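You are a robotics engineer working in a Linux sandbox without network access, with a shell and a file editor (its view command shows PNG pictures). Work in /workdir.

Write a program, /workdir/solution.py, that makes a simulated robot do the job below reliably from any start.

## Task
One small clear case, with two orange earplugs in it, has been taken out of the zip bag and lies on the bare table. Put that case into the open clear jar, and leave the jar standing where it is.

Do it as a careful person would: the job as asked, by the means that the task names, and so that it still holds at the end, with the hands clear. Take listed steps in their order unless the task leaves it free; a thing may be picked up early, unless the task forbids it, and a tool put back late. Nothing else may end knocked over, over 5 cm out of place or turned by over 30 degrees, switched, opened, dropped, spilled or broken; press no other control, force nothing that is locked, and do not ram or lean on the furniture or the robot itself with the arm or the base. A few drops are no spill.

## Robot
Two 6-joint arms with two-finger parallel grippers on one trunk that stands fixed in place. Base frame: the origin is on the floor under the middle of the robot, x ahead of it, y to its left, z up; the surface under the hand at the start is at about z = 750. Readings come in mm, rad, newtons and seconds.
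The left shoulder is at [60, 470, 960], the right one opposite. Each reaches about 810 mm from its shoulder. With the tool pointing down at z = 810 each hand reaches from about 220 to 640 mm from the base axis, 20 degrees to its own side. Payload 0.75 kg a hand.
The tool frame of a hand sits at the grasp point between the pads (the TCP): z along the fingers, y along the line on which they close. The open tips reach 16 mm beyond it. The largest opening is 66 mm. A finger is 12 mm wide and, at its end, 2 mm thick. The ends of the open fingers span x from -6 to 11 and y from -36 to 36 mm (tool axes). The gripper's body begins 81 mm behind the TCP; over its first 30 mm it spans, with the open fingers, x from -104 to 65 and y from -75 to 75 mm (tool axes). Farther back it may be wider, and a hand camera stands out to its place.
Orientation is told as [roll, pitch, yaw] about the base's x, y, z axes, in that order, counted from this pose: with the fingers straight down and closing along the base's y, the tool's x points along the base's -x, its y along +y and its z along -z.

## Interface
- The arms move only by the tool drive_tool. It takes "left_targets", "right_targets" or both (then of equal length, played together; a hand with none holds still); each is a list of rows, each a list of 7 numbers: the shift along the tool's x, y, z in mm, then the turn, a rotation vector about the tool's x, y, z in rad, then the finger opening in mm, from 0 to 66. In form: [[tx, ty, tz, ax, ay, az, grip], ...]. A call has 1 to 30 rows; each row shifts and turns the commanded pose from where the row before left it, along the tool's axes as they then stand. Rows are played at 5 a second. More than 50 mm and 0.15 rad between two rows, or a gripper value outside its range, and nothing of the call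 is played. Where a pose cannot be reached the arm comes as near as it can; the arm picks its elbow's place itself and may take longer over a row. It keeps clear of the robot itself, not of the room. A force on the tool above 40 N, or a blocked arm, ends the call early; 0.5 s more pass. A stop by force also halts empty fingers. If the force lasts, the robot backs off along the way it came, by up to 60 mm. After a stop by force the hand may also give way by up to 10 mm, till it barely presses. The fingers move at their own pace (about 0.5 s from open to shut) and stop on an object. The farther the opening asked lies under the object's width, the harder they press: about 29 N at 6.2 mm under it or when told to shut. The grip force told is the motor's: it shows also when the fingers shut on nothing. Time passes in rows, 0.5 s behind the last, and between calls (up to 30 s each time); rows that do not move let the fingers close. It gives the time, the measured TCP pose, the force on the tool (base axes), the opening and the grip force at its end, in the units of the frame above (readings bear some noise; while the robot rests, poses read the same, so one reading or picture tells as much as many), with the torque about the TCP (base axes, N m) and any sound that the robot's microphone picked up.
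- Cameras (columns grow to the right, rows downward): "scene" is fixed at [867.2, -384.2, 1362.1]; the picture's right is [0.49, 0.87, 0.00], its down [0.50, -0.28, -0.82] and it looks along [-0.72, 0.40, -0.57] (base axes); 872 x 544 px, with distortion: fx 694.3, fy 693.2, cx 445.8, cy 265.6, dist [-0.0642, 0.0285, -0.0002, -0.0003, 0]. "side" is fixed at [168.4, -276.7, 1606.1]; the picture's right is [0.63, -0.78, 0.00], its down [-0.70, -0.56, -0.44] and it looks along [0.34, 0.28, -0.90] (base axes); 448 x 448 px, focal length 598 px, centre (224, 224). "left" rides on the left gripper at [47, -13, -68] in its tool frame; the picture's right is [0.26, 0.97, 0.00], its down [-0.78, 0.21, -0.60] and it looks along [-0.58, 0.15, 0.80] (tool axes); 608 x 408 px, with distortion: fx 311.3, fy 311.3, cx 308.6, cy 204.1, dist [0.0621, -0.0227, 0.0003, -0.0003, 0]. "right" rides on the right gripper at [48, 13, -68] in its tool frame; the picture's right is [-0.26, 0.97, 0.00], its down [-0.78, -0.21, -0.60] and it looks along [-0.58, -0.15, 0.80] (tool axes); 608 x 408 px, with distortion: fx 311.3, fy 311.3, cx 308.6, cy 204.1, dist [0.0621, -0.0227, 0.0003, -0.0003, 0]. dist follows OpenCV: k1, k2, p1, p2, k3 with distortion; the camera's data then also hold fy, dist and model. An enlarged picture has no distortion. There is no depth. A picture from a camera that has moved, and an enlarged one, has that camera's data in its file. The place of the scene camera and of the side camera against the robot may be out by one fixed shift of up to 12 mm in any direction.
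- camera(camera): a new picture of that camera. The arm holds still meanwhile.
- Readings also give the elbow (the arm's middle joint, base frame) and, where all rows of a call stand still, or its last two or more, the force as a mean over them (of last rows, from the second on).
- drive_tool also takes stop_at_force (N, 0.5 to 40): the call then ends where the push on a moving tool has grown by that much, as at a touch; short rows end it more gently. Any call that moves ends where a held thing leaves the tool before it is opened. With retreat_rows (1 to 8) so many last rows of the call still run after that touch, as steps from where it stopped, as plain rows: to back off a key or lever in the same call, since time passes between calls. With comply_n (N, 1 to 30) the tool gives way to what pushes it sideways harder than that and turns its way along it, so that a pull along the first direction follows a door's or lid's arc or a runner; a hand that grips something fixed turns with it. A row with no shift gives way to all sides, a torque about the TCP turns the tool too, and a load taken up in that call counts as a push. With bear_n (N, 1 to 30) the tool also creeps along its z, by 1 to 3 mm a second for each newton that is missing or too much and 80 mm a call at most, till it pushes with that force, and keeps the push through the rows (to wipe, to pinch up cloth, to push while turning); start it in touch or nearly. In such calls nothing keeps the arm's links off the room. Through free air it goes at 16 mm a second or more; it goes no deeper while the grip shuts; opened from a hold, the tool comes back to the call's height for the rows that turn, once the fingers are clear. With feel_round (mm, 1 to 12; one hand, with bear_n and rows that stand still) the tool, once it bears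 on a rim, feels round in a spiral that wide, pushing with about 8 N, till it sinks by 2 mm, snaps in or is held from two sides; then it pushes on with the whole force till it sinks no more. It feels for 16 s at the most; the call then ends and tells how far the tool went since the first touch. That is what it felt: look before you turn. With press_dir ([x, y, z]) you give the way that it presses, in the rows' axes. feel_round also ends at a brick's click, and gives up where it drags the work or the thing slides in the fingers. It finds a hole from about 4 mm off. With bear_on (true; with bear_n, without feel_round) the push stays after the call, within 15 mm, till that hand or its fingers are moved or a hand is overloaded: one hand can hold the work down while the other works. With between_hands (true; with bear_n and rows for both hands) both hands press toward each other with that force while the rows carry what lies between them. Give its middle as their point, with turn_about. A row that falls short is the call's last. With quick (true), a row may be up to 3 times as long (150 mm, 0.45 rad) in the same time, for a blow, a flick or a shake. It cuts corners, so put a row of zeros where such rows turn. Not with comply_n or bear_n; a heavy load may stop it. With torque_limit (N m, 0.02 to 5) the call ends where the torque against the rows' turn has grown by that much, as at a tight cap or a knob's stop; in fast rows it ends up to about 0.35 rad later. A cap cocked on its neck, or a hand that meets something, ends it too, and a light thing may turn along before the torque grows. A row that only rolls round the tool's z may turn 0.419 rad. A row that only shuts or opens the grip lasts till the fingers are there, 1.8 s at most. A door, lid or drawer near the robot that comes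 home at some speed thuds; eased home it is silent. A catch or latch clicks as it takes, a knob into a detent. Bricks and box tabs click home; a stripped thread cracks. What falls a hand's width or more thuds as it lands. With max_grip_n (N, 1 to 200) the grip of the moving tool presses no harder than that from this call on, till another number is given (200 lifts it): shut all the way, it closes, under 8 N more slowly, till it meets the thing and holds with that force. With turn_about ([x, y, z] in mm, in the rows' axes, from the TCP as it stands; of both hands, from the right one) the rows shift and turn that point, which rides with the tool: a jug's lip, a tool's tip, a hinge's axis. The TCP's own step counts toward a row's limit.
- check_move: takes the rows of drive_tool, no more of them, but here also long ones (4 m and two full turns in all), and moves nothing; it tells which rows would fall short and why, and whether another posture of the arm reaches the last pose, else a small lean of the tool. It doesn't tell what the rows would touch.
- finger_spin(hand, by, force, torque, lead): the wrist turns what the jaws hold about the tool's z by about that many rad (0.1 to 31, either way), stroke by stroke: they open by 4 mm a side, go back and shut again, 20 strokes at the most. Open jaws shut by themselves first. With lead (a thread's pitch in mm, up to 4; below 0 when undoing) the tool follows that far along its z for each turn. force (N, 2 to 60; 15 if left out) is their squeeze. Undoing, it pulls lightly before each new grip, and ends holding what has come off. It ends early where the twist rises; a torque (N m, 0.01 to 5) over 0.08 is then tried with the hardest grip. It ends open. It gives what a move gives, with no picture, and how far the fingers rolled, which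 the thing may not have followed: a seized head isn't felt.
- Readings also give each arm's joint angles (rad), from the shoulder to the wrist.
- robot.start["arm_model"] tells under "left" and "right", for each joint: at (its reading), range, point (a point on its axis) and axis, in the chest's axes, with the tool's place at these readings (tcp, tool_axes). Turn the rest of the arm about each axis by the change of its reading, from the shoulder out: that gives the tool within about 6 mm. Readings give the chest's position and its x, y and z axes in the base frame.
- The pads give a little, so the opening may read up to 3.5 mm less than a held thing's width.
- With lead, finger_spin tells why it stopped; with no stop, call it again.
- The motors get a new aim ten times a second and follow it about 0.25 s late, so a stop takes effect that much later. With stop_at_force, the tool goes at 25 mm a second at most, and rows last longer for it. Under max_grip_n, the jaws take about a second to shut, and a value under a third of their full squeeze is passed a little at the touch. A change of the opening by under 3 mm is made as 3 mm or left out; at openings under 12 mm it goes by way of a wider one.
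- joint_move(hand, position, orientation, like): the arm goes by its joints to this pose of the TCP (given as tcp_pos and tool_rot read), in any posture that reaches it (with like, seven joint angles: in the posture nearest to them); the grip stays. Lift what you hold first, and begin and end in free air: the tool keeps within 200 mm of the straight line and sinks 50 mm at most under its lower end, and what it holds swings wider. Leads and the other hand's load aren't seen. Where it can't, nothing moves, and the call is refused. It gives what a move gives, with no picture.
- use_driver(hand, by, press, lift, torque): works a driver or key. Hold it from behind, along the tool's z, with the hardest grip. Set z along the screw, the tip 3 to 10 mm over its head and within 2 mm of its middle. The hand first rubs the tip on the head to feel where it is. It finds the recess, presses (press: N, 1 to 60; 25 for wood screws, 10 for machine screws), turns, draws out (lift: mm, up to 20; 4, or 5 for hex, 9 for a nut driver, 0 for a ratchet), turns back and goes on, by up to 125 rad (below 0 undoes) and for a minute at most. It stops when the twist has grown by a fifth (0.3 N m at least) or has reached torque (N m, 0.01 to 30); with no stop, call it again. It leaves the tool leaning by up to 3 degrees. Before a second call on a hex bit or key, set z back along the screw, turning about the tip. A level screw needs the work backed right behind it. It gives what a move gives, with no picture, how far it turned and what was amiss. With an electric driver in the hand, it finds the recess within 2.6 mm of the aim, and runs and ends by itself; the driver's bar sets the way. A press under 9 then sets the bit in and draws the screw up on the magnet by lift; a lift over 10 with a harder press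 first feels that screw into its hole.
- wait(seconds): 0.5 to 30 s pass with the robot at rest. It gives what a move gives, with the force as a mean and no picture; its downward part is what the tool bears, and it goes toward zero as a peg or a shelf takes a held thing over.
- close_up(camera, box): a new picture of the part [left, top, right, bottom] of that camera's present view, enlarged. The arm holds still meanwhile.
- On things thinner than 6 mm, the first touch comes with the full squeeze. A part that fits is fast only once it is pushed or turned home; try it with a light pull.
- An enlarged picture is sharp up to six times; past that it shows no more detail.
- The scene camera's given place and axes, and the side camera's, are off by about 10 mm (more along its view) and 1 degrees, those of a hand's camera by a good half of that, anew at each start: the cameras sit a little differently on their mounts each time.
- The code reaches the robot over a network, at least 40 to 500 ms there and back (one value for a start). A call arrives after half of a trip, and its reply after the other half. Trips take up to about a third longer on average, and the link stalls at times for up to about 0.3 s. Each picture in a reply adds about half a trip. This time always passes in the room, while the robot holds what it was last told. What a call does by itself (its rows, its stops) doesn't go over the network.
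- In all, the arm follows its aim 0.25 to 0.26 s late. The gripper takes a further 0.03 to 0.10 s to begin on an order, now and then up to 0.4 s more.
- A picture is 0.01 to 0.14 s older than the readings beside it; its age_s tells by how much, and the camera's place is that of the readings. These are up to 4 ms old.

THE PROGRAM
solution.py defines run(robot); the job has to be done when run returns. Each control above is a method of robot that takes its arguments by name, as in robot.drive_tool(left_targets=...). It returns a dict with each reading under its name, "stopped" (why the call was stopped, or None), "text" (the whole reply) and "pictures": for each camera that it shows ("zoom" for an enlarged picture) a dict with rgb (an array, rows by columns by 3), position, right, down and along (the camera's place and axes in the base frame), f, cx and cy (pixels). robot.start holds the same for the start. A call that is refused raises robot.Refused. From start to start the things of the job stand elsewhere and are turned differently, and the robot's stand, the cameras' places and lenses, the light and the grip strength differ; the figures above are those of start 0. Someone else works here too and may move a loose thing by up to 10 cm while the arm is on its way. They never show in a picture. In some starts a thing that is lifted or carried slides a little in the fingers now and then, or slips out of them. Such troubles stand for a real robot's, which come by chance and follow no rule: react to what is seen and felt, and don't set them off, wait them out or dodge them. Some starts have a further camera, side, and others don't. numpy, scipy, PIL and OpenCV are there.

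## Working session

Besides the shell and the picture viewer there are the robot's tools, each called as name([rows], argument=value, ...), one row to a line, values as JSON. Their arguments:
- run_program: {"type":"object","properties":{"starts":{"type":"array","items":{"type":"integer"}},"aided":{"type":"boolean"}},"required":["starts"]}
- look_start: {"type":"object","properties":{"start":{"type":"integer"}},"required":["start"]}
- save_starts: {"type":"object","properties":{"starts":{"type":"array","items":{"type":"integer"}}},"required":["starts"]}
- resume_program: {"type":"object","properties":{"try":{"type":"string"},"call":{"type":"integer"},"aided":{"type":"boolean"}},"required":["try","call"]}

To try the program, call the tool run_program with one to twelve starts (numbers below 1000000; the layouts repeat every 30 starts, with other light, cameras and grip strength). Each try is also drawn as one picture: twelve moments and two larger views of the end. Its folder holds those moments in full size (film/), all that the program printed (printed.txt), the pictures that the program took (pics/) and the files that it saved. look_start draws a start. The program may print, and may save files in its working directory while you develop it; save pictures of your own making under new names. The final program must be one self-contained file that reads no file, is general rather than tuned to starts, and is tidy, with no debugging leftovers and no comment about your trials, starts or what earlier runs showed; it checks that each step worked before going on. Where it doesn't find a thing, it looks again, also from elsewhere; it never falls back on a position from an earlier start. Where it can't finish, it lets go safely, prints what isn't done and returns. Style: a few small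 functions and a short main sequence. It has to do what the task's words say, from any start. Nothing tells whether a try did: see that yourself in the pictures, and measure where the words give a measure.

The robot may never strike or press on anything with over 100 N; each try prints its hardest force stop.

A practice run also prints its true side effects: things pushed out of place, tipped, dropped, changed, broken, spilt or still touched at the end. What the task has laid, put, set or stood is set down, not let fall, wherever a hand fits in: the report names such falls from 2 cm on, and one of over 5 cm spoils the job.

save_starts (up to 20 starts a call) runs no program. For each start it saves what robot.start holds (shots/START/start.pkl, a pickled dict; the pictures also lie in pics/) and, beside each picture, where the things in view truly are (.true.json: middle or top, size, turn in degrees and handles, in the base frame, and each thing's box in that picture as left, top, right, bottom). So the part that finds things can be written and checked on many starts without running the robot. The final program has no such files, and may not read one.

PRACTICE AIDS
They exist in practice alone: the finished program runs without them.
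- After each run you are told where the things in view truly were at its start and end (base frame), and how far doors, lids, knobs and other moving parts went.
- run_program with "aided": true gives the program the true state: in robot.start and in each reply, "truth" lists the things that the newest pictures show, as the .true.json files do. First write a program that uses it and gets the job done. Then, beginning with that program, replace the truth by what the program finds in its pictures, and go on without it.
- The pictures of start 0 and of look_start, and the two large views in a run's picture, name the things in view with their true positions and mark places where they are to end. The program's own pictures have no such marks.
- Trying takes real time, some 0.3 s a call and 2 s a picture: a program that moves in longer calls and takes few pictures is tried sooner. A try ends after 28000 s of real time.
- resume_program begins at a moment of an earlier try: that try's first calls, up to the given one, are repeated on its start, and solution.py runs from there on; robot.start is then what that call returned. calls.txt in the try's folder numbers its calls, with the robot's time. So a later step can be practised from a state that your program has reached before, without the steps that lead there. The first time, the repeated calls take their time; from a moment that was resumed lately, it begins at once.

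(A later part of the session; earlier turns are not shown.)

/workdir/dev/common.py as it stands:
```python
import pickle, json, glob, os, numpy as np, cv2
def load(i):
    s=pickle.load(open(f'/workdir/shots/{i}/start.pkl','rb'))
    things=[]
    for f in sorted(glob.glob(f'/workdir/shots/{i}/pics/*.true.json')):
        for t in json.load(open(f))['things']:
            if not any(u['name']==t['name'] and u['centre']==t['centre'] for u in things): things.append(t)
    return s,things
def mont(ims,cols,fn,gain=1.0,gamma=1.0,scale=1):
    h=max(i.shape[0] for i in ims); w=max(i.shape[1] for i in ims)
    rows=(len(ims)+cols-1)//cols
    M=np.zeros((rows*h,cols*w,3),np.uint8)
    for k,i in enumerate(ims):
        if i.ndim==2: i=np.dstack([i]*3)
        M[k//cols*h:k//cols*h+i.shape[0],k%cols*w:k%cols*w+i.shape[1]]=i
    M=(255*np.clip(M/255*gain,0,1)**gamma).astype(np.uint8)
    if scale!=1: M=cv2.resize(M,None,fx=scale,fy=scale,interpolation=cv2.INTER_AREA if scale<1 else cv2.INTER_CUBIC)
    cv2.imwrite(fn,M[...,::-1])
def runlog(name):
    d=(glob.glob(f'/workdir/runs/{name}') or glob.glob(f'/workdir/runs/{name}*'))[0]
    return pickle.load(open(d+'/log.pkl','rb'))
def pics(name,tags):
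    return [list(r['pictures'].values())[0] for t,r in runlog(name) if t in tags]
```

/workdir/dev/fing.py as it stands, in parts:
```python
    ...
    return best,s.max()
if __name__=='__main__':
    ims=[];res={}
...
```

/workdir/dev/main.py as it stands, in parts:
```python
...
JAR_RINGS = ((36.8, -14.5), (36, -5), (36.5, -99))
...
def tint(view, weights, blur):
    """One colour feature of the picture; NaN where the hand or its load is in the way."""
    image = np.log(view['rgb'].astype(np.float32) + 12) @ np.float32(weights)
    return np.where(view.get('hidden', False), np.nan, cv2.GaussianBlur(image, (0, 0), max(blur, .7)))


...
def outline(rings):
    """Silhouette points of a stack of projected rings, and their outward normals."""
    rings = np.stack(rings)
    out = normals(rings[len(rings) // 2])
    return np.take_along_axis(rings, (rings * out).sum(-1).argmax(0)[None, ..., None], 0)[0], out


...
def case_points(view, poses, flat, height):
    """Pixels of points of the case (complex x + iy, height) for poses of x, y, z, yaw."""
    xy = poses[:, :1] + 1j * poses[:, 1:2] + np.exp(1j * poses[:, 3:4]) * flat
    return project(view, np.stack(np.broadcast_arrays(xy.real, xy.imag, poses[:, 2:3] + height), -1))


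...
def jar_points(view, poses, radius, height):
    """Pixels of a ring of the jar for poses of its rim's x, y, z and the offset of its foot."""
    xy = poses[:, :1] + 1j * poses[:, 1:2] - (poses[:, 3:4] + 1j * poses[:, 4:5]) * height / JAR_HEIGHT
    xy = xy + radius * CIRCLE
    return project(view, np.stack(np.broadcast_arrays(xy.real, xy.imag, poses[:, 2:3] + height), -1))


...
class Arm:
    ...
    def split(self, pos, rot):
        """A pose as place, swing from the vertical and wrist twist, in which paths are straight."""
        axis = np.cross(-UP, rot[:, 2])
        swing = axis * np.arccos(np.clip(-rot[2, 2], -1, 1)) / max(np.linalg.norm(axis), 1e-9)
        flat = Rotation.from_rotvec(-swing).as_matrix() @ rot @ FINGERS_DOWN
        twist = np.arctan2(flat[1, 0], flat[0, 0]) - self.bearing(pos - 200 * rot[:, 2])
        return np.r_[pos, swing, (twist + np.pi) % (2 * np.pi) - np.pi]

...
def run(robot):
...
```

```bash
cd /workdir/runs; for s in 120 129 139; do echo == $s; cut -c1-230 008_start$s/trace.txt; done
```

```text
== 120
move t=4.2 [ 300.  380. 1080.] off=[ 1.5 -1.9 -1.3] w=58.0 F=[12.7, -6.0, 6.2]  
move t=6.8 [ 300. -380. 1080.] off=[ 1.2  1.2 -4.4] w=58.0 F=[11.4, 4.6, 6.7]  
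jar [495.17, -53.53, 842.88, -1.12, -0.56] q=0.86
case [405.08, -211.38, 782.75, 1.42] q=0.87
plan [np.float64(2.0), np.float64(0.0), np.float64(-4.739025715164742)]
move t=14.4 [ 407. -193.  920.] off=[-1.  -1.9  1.4] w=58.0 F=[-11.9, -10.2, 0.4]  
case [426.58, -207.79, 766.62, 1.53] q=0.97
plan [np.float64(2.0), np.float64(0.0), np.float64(-4.458415533467198)]
move t=16.8 [ 428. -206.  842.] off=[0.4 3.4 5.4] w=58.0 F=[0.3, 2.1, 5.3]  
case [419.86, -207.86, 760.06, 1.55] q=1.01
move t=19.5 [ 419. -211.  793.] off=[2.5 3.5 4.7] w=58.0 F=[2.1, 1.4, 5.2]  
case [414.21, -203.63, 757.81, 1.56] q=1.02
move t=20.9 [ 412. -207.  791.] off=[1.2 1.6 0.5] w=58.0 F=[4.8, 3.7, 2.4]  
case [413.35, -201.74, 758.19, 1.56] q=1.02
move t=23.0 [ 412. -203.  770.] off=[-0.6  0.4  2.4] w=58.0 F=[-7.3, -5.4, 5.5]  
low 
move t=24.7 [ 412. -203.  770.] off=[-0.6  0.9  1.9] w=34.7 F=[-5.7, -4.9, 6.1]  
held 
move t=26.7 [ 412. -203.  820.] off=[ -4.7  -2.1 -16.3] w=34.7 F=[-0.7, 0.6, -9.3]  
move t=28.9 [ 412. -203.  936.] off=[ -2.4   0.1 -15.4] w=34.7 F=[0.6, 1.4, -7.9]  
move t=31.6 [ 560. -118.  946.] off=[-0.8  2.3 -0. ] w=34.7 F=[-22.6, -14.4, -3.8]  
jar [502.85, -60.87, 828.32, 5.44, 0.19] q=0.53
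move t=32.8 [ 567. -124.  924.] off=[-1.   1.3 -8. ] w=34.7 F=[13.6, 9.1, 4.0]  
jar [500.65, -62.77, 829.45, 5.81, -5.81] q=0.65
move t=34.7 [531. -95. 906.] off=[ -0.8  -0.5 -23.9] w=34.7 F=[26.8, 19.2, -0.2]  
jar [496.87, -54.98, 832.06, 4.69, 3.94] q=0.39
move t=36.7 [498. -54. 901.] off=[ -0.7  -1.7 -23.8] w=34.7 F=[25.2, 21.3, -0.4]  
jar [507.8, -53.8, 831.62, 5.81, -0.94] q=0.36
move t=38.5 [508. -52. 885.] off=[-1.1  1.   0.8] w=34.7 F=[-16.6, -13.9, -0.2]  
move t=41.1 [509. -55. 846.] off=[0.1 2.5 5.7] w=34.7 F=[3.4, 4.5, 6.0]  
release 
move t=42.1 [509. -55. 846.] off=[0.3 2.4 3.9] w=41.5 F=[-3.9, -3.6, 4.3]  
move t=43.2 [509. -55. 846.] off=[-0.4  1.9  0.1] w=24.5 F=[6.5, 6.2, 4.3]  
move t=45.4 [507. -59. 925.] off=[ -3.8   0.1 -27.9] w=24.5 F=[1.7, 1.1, -8.4]  
move t=46.4 [507. -59. 925.] off=[ -3.3  -0.4 -26.5] w=57.5 F=[-0.1, 0.7, -7.6]  
injar [196, array([0.07024544, 0.08976399, 0.31571523])]
== 129
move t=3.8 [ 300.  380. 1080.] off=[ 1.5 -0.9 -1.6] w=58.1 F=[12.3, -5.2, 7.9]  
move t=6.6 [ 300. -380. 1080.] off=[ 3.6  2.3 -2.2] w=58.1 F=[12.2, 5.8, 5.7]  
jar [522.03, -44.95, 840.25, 1.69, 0.0] q=0.43
case [408.39, -69.35, 787.25, 1.85] q=0.83
plan [np.float64(3.0), np.float64(-25.0), np.float64(29.550937564993973)]
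move t=13.2 [338. -91. 900.] off=[-1.7 -4.4  3.4] w=58.1 F=[-5.9, -13.6, 1.0]  
case [428.2, -42.9, 753.5, 1.91] q=0.52
plan [np.float64(3.0), np.float64(-20.0), np.float64(46.416626641641436)]
move t=16.8 [425. -40. 828.] off=[-2.1  0.5  3.6] w=58.1 F=[-13.0, -16.8, 0.3]  
case [423.08, -57.95, 743.75, 1.86] q=0.55
move t=19.7 [420. -60. 779.] off=[0.2 4.6 8.1] w=58.1 F=[2.6, 4.7, 5.7]  
case [413.89, -55.34, 751.06, 1.94] q=0.68
move t=21.2 [409. -62. 782.] off=[ 0.6 -1.6 -9.1] w=58.3 F=[12.6, 14.8, -4.7]  
case [417.5, -56.83, 747.31, 2.08] q=0.52
move t=23.1 [412. -58. 769.] off=[-0.2  3.   4.7] w=58.1 F=[-0.5, 2.0, 3.0]  
move t=24.6 [413. -62. 755.] off=[ 0.9  8.1 18.2] w=58.3 F=[-1.8, 3.7, 20.1]  
move t=26.0 [412. -68. 742.] off=[ 1.7 13.3 31.9] w=58.3 F=[-9.3, -1.0, 35.6]  
low 
move t=27.1 [412. -68. 742.] off=[ 4.5  8.2 32. ] w=48.7 F=[-6.8, -5.2, 4.2] stopped in row 1 (right hand): the force on the tool passed its limit at 66 N (the readings are from after the stop); the commanded pose is now the measu
move t=27.9 [416. -59. 774.] off=[ 2.  -2.1  0.4] w=58.3 F=[-1.2, -0.8, 1.1]  ['stops so far: 1, the hardest at 66 N']
move t=30.6 [416. -59. 920.] off=[ -1.2  -4.5 -18.5] w=58.3 F=[-0.4, -1.8, -9.1]  ['stops so far: 1, the hardest at 66 N']
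jar [341.86, 99.13, 838.38, 5.06, -1.31] q=0.18
jar [505.62, -39.58, 850.82, -0.94, -1.12] q=0.78
case [392.29, -90.76, 787.25, 0.66] q=0.74
plan [np.float64(0.0), np.float64(-25.0), np.float64(13.968150807590117)]
move t=38.3 [ 336. -142.  900.] off=[ 1.5 -0.4 -6.1] w=58.3 F=[10.8, 11.3, -2.4]  ['stops so far: 1, the hardest at 66 N']
case [390.43, -72.85, 768.5, 0.74] q=0.53
plan [np.float64(0.0), np.float64(-20.0), np.float64(13.613549792074837)]
move t=41.3 [385. -76. 852.] off=[-1.1 -2.5  3.6] w=58.3 F=[-10.8, -12.3, 0.2]  ['stops so far: 1, the hardest at 66 N']
case [391.17, -77.38, 764.94, 0.75] q=0.69
move t=44.3 [388. -79. 800.] off=[2.1 3.  8.2] w=58.3 F=[2.6, 4.6, 6.0]  ['stops so far: 1, the hardest at 66 N']
case [387.01, -76.17, 762.69, 0.75] q=0.75
move t=45.9 [381. -83. 793.] off=[4.3 0.3 4.9] w=58.3 F=[5.1, 4.8, 3.8]  ['stops so far: 1, the hardest at 66 N']
case [384.72, -75.53, 763.44, 0.79] q=0.57
move t=48.3 [377. -80. 771.] off=[5.9 0.8 8.1] w=58.3 F=[3.7, 4.3, 5.9]  ['stops so far: 1, the hardest at 66 N']
move t=49.1 [375. -80. 768.] off=[6.3 0.9 8.3] w=58.3 F=[3.8, 3.5, 4.9]  ['stops so far: 1, the hardest at 66 N']
low 
move t=50.4 [375. -80. 768.] off=[5.7 0.8 7.7] w=34.3 F=[2.5, 1.2, 7.8]  ['stops so far: 1, the hardest at 66 N']
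held 
move t=52.7 [375. -80. 818.] off=[ -0.7  -5.6 -13.9] w=34.3 F=[2.1, 3.8, -8.0]  ['stops so far: 1, the hardest at 66 N']
move t=54.9 [375. -80. 934.] off=[ -0.9  -3.9 -16.2] w=34.3 F=[-0.5, -2.1, -8.9]  ['stops so far: 1, the hardest at 66 N']
move t=60.6 [ 567. -111.  942.] off=[-1.1 -0.4  3.9] w=34.3 F=[-28.9, -17.1, -7.0]  ['stops so far: 1, the hardest at 66 N']
jar [510.01, -41.87, 834.7, 5.81, -3.94] q=0.73
move t=63.1 [539. -78. 897.] off=[ -0.5  -3.  -18.8] w=34.3 F=[28.8, 20.8, -0.7]  ['stops so far: 1, the hardest at 66 N']
jar [503.47, -40.37, 838.19, 5.81, -3.19] q=0.63
move t=65.3 [504. -37. 902.] off=[ -1.3  -3.4 -21.2] w=34.3 F=[17.6, 14.4, -2.1]  ['stops so far: 1, the hardest at 66 N']
jar [506.22, -39.3, 836.7, -5.81, 2.06] q=0.50
move t=67.0 [507. -36. 888.] off=[-1.7 -2.4 -5.3] w=34.3 F=[-11.7, -9.6, -1.0]  ['stops so far: 1, the hardest at 66 N']
move t=69.3 [508. -37. 857.] off=[1.6 1.4 9. ] w=34.3 F=[3.6, 5.4, 6.2]  ['stops so far: 1, the hardest at 66 N']
release 
move t=70.5 [508. -37. 857.] off=[1.5 1.1 5.8] w=41.3 F=[-7.1, -7.0, 1.4]  ['stops so far: 1, the hardest at 66 N']
move t=71.3 [508. -37. 857.] off=[1.3 0.8 4.3] w=25.4 F=[8.9, 7.9, 5.1]  ['stops so far: 1, the hardest at 66 N']
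move t=73.6 [505. -43. 936.] off=[ -2.7  -1.  -23.9] w=25.4 F=[-2.1, -1.4, -9.0]  ['stops so far: 1, the hardest at 66 N']
move t=74.6 [505. -43. 936.] off=[ -1.7  -1.6 -22.1] w=58.3 F=[-3.8, -3.1, -8.2]  ['stops so far: 1, the hardest at 66 N']
injar [196, array([0.15767786, 0.19373621, 0.43449707])]
== 139
move t=4.0 [ 300.  380. 1080.] off=[-0.2 -0.6 -1.4] w=58.0 F=[12.7, -4.7, 5.6]  
move t=6.6 [ 300. -380. 1080.] off=[ 1.6  2.8 -2.9] w=58.0 F=[10.4, 4.6, 6.5]  
jar [600.4, -44.42, 852.62, -0.56, -0.56] q=0.84
case [525.35, -185.86, 787.25, 1.36] q=0.89
plan [np.float64(2.0), np.float64(0.0), np.float64(-4.670698727238726)]
move t=15.0 [ 529. -170.  920.] off=[ 0.4 -0.5 -0.7] w=58.0 F=[-22.5, -14.6, -3.8]  
case [526.83, -190.18, 767.38, 1.28] q=0.97
plan [np.float64(2.0), np.float64(0.0), np.float64(-4.801156150860937)]
move t=17.5 [ 526. -190.  845.] off=[0.1 3.7 2.4] w=58.0 F=[4.8, 3.3, 5.4]  
case [528.05, -192.67, 763.06, 1.28] q=1.01
move t=20.1 [ 528. -196.  799.] off=[0.2 4.7 4.2] w=58.0 F=[3.6, 3.1, 5.8]  
case [529.02, -193.65, 760.06, 1.28] q=1.02
move t=22.8 [ 529. -198.  768.] off=[0.8 5.2 5. ] w=58.0 F=[4.2, 2.2, 3.9]  
low 
move t=24.8 [ 529. -198.  768.] off=[0.3 4.8 3.7] w=34.5 F=[-0.2, 0.7, 5.8]  
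held 
move t=27.0 [ 529. -198.  818.] off=[ -7.    0.2 -23.9] w=34.5 F=[-1.7, -0.6, -7.5]  
move t=29.4 [ 529. -198.  944.] off=[ -1.4   1.8 -23.5] w=34.5 F=[-2.0, 0.1, -7.2]  
move t=32.1 [ 639. -149.  919.] off=[-1.1  2.2  0. ] w=34.5 F=[-12.5, -5.4, 2.6]  
jar [606.23, -47.46, 849.55, -3.94, 5.81] q=0.64
move t=34.3 [ 619. -110.  902.] off=[1.  1.3 5. ] w=34.5 F=[3.5, 1.6, 5.8]  
jar [606.05, -48.54, 848.12, -4.69, 0.0] q=0.32
jar [600.38, -43.45, 850.38, -0.38, -1.12] q=0.60
move t=37.4 [ 639. -149.  919.] off=[ -4.    2.2 -10. ] w=34.5 F=[-15.7, -5.5, -3.7]  
jar [607.3, -50.08, 851.8, -5.81, 5.81] q=0.61
move t=39.2 [ 623. -113.  914.] off=[-1.4  0.3 -0.3] w=34.5 F=[-21.9, -11.4, 0.4]  
jar [605.73, -54.14, 855.1, -1.88, 4.12] q=0.35
jar [600.25, -43.33, 850.38, -0.19, -0.75] q=0.64
move t=42.4 [ 639. -148.  919.] off=[-1.   2.6 -4.2] w=34.5 F=[-22.3, -7.8, -0.5]  
jar [606.67, -47.55, 849.62, -4.12, 5.81] q=0.64
move t=44.5 [ 620. -111.  906.] off=[0.9 1.2 2. ] w=34.5 F=[7.5, 2.7, 4.6]  
jar [604.5, -48.64, 848.2, 3.0, 1.88] q=0.37
move t=47.0 [604. -50. 891.] off=[-1.   0.7 -1.2] w=34.5 F=[-22.6, -14.8, 1.4]  
jar [605.63, -51.31, 849.06, -4.69, 1.69] q=0.62
move t=48.6 [607. -52. 880.] off=[-1.6  1.8 -1.1] w=34.5 F=[-21.8, -12.2, 2.6]  
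move t=50.0 [607. -53. 865.] off=[0.4 4.  4.7] w=34.5 F=[4.3, 2.0, 5.6]  
release 
move t=51.2 [607. -53. 865.] off=[-0.4  3.3  0.4] w=41.5 F=[-14.2, -8.7, 2.0]  
move t=52.5 [607. -53. 865.] off=[-0.2  3.2  0.3] w=24.8 F=[-14.3, -8.7, 1.6]  
move t=54.7 [601. -65. 940.] off=[ -2.8   2.7 -30.8] w=24.8 F=[-0.3, -0.3, -8.2]  
move t=55.8 [601. -65. 940.] off=[ -2.2   2.1 -27.6] w=57.8 F=[-4.4, -2.1, -7.3]  
injar [196, array([0.07095339, 0.10277694, 0.36695196])]
```

```bash
cd /workdir/dev; cat > show.py <<'E'
import sys
from common import *
import main as M
def draw(v,pts,k=1,g=.8):
    im=cv2.resize((255*(v['rgb']/255)**g).astype(np.uint8),None,fx=k,fy=k,interpolation=cv2.INTER_CUBIC)
    if 'hidden' in v:
        h=cv2.resize(v['hidden'].astype(np.uint8),None,fx=k,fy=k)
        c,_=cv2.findContours(h,cv2.RETR_LIST,cv2.CHAIN_APPROX_NONE);cv2.drawContours(im,c,-1,(60,60,255),1)
    for u in pts.reshape(-1,2):
        if np.isfinite(u).all() and abs(u).max()<5000: cv2.circle(im,(int((u[0]+.5)*k),int((u[1]+.5)*k)),1,(0,255,0),-1)
    return im
def overlay(tag,p,v):
    if tag=='case': return M.outline([M.case_points(v,p[None],h*M.SQUARE,z) for h,z in M.CASE_RINGS])[0]
    if tag=='jar': return np.vstack([M.jar_points(v,p[None],*r) for r in (M.JAR_RINGS[0],M.JAR_RINGS[2])]+[M.outline([M.jar_points(v,p[None],*r) for r in M.JAR_BELLY])[0]])
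    return np.zeros((0,2))
def frames(run,tags=None):
    out=[]
    for n,(tag,a) in enumerate(runlog(run)):
        vs=[x for x in a if isinstance(x,dict) and 'hidden' in x]
        if not vs or (tags and tag not in tags): continue
        v=vs[0];im=draw(v,overlay(tag,a[0],v))[:310,40:520].copy()
        cv2.putText(im,f'{run[-6:]} {n} {tag}'+(f' {a[1]:.2f} z{a[0][2]:.0f}' if tag in('case','jar') else ''),(5,300),0,.55,(255,255,255),1)
        out.append(im)
    return out
if __name__=='__main__':
    tags=sys.argv[1].split(',') if sys.argv[1]!='all' else None
    mont([im for r in sys.argv[2:] for im in frames(r,tags)],4,'m.png')
E
python3 show.py all 008_start129
```

```text
(no output)
```

View /workdir/dev/m.png

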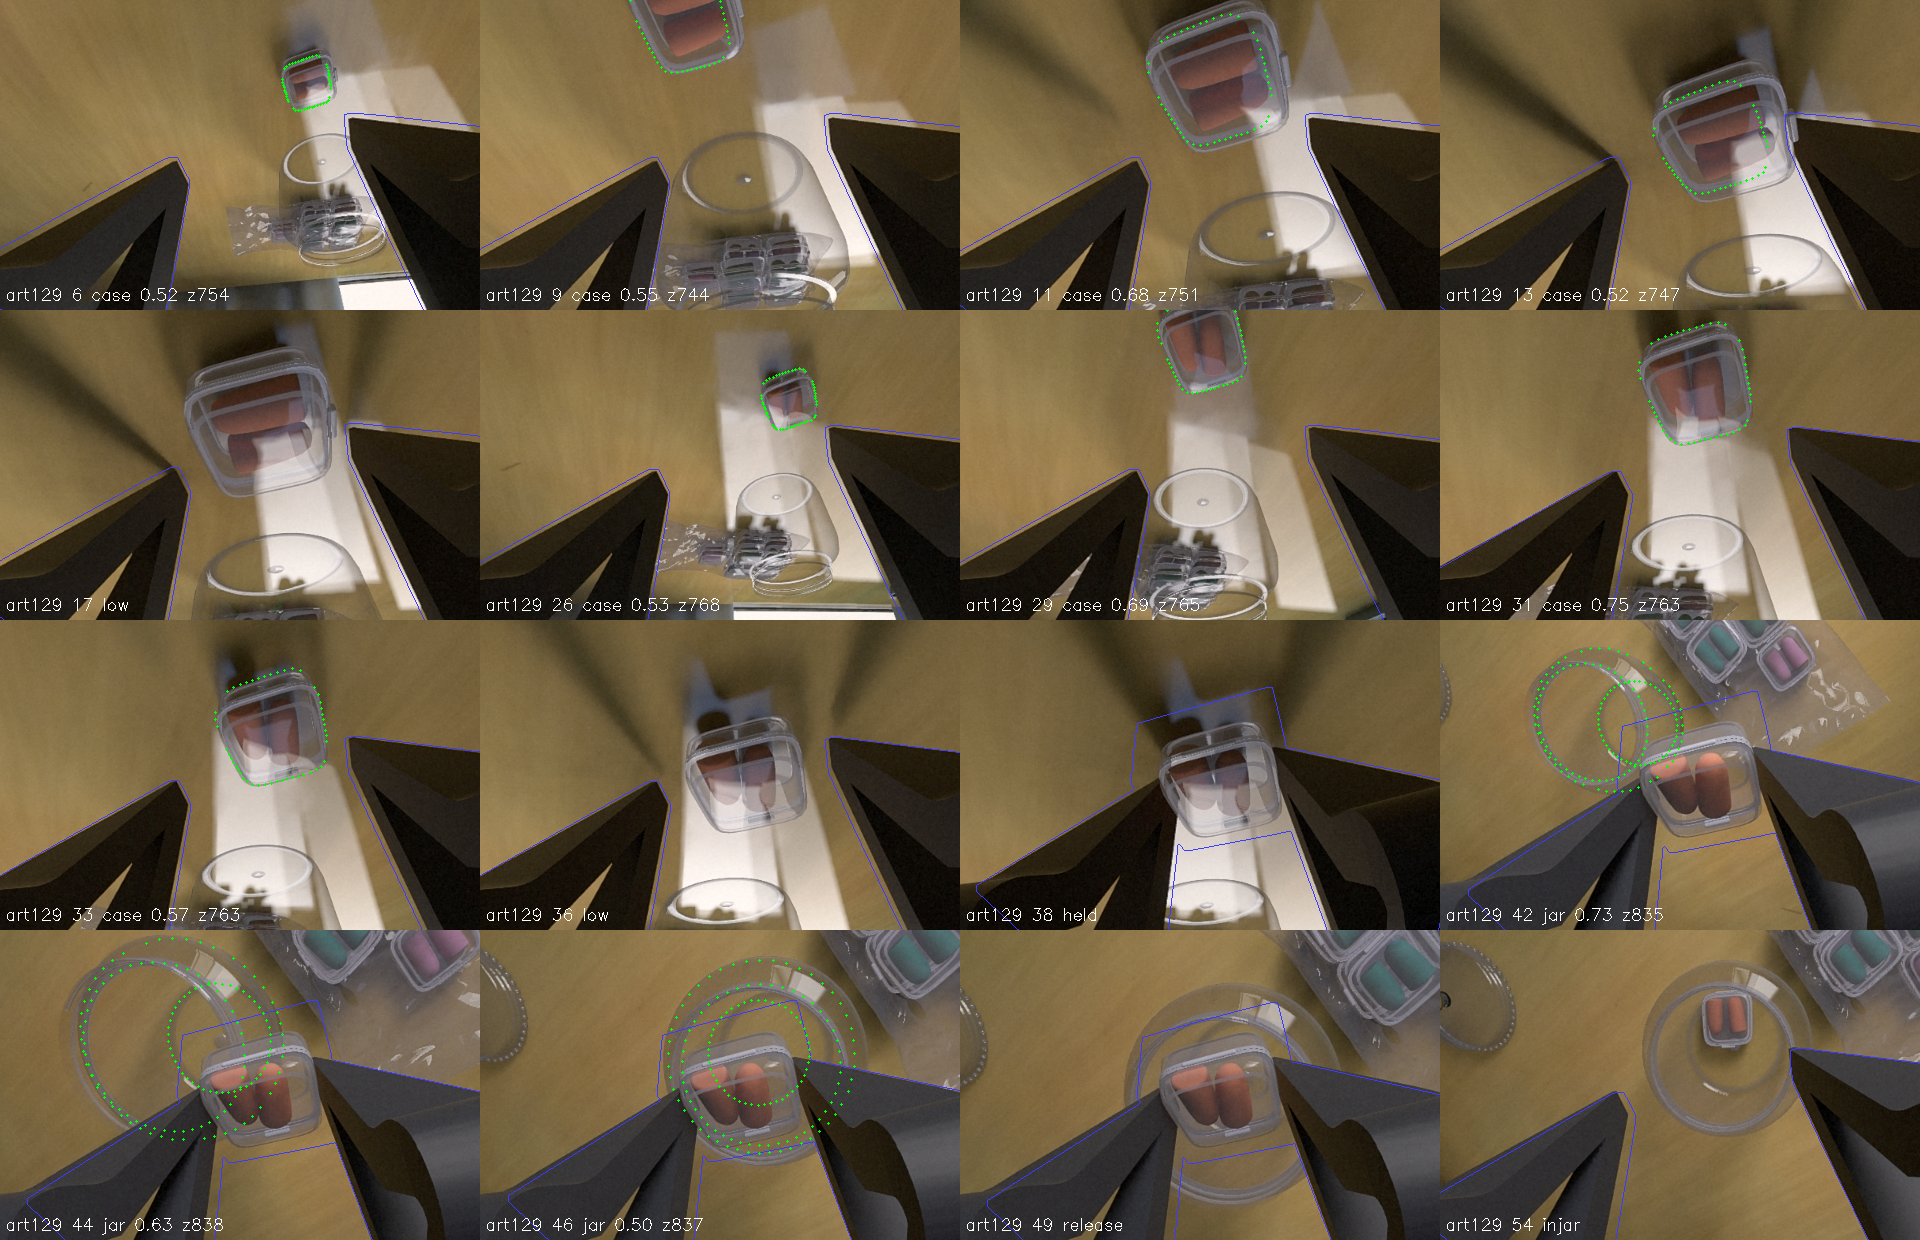

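```bash
cd /workdir/dev; cat > t13.py <<'E'
from show import *
ims=[]
def norm(x,lo,hi): return (255*np.clip((x-lo)/(hi-lo),0,1)).astype(np.uint8)
for run,ns in(('008_start129',(42,44,54)),('008_start139',(20,))):
    L=runlog(run)
    for n in ns:
        c=[k for k in range(n,n+4) if any(isinstance(x,dict) and 'hidden' in x for x in L[k][1])][0]
        v=dict([x for x in L[c][1] if isinstance(x,dict)][0]);del v['hidden']
        x0=60 if n!=54 else 200
        g=M.tint(v,M.GREY,1)[:220,x0:x0+300];l=M.tint(v,(.33,.33,.33),1)[:220,x0:x0+300]
        ims+=[(255*(v['rgb'][:220,x0:x0+300]/255)**.8).astype(np.uint8),norm(g,np.percentile(g,1),np.percentile(g,1)+.6),norm(l,np.median(l)-.5,np.median(l)+.5)]
mont(ims,3,'m.png',scale=2)
E
python3 t13.py
```

```text
Traceback (most recent call last):
  File "/workdir/dev/t13.py", line 7, in <module>
    c=[k for k in range(n,n+4) if any(isinstance(x,dict) and 'hidden' in x for x in L[k][1])][0]
                                                                                    ~^^^
IndexError: list index out of range
```

View /workdir/dev/m.png

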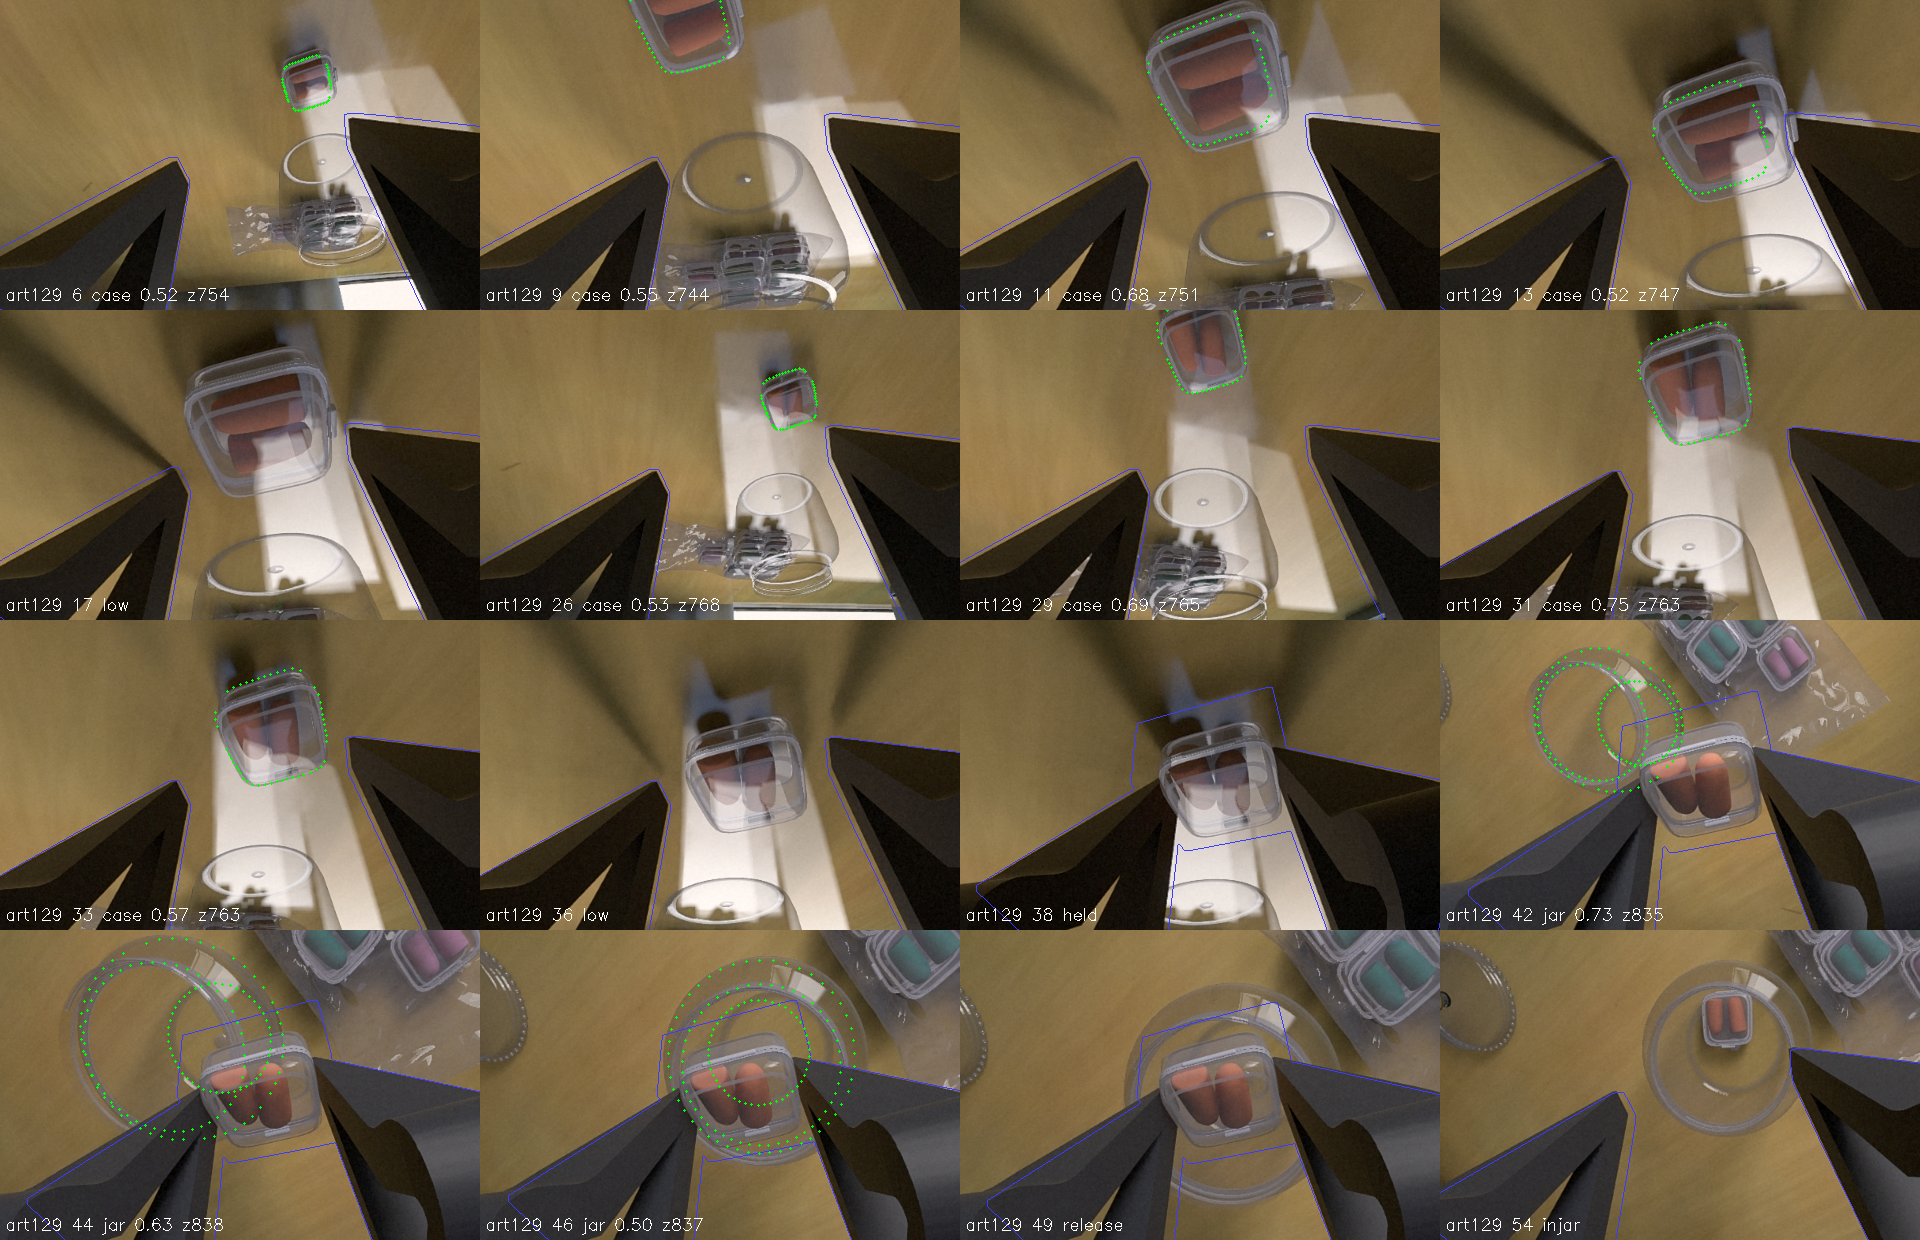

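```bash
cd /workdir/dev; cat > t13.py <<'E'
from show import *
ims=[]
def norm(x,lo,hi): return (255*np.clip((x-lo)/(hi-lo),0,1)).astype(np.uint8)
def views(run,tag): return [(a[0],[x for x in a if isinstance(x,dict)][0]) for t,a in runlog(run) if t==tag and any(isinstance(x,dict) and 'hidden' in x for x in a)]
if __name__=='__main__':
  for run,tag,n in(('008_start129','jar',1),('008_start129','injar',0),('008_start120','jar',1),('008_start139','jar',1)):
        v=dict(views(run,tag)[n][1]);del v['hidden']
        x0=80 if tag=='jar' else 200
        g=M.tint(v,M.GREY,1)[:220,x0:x0+300];l=M.tint(v,(.33,.33,.33),1)[:220,x0:x0+300]
        ims+=[(255*(v['rgb'][:220,x0:x0+300]/255)**.8).astype(np.uint8),norm(g,np.percentile(g,1),np.percentile(g,1)+.6),norm(l,np.median(l)-.5,np.median(l)+.5)]
  mont(ims,3,'m.png',scale=2)
E
python3 t13.py
```

```text
(no output)
```

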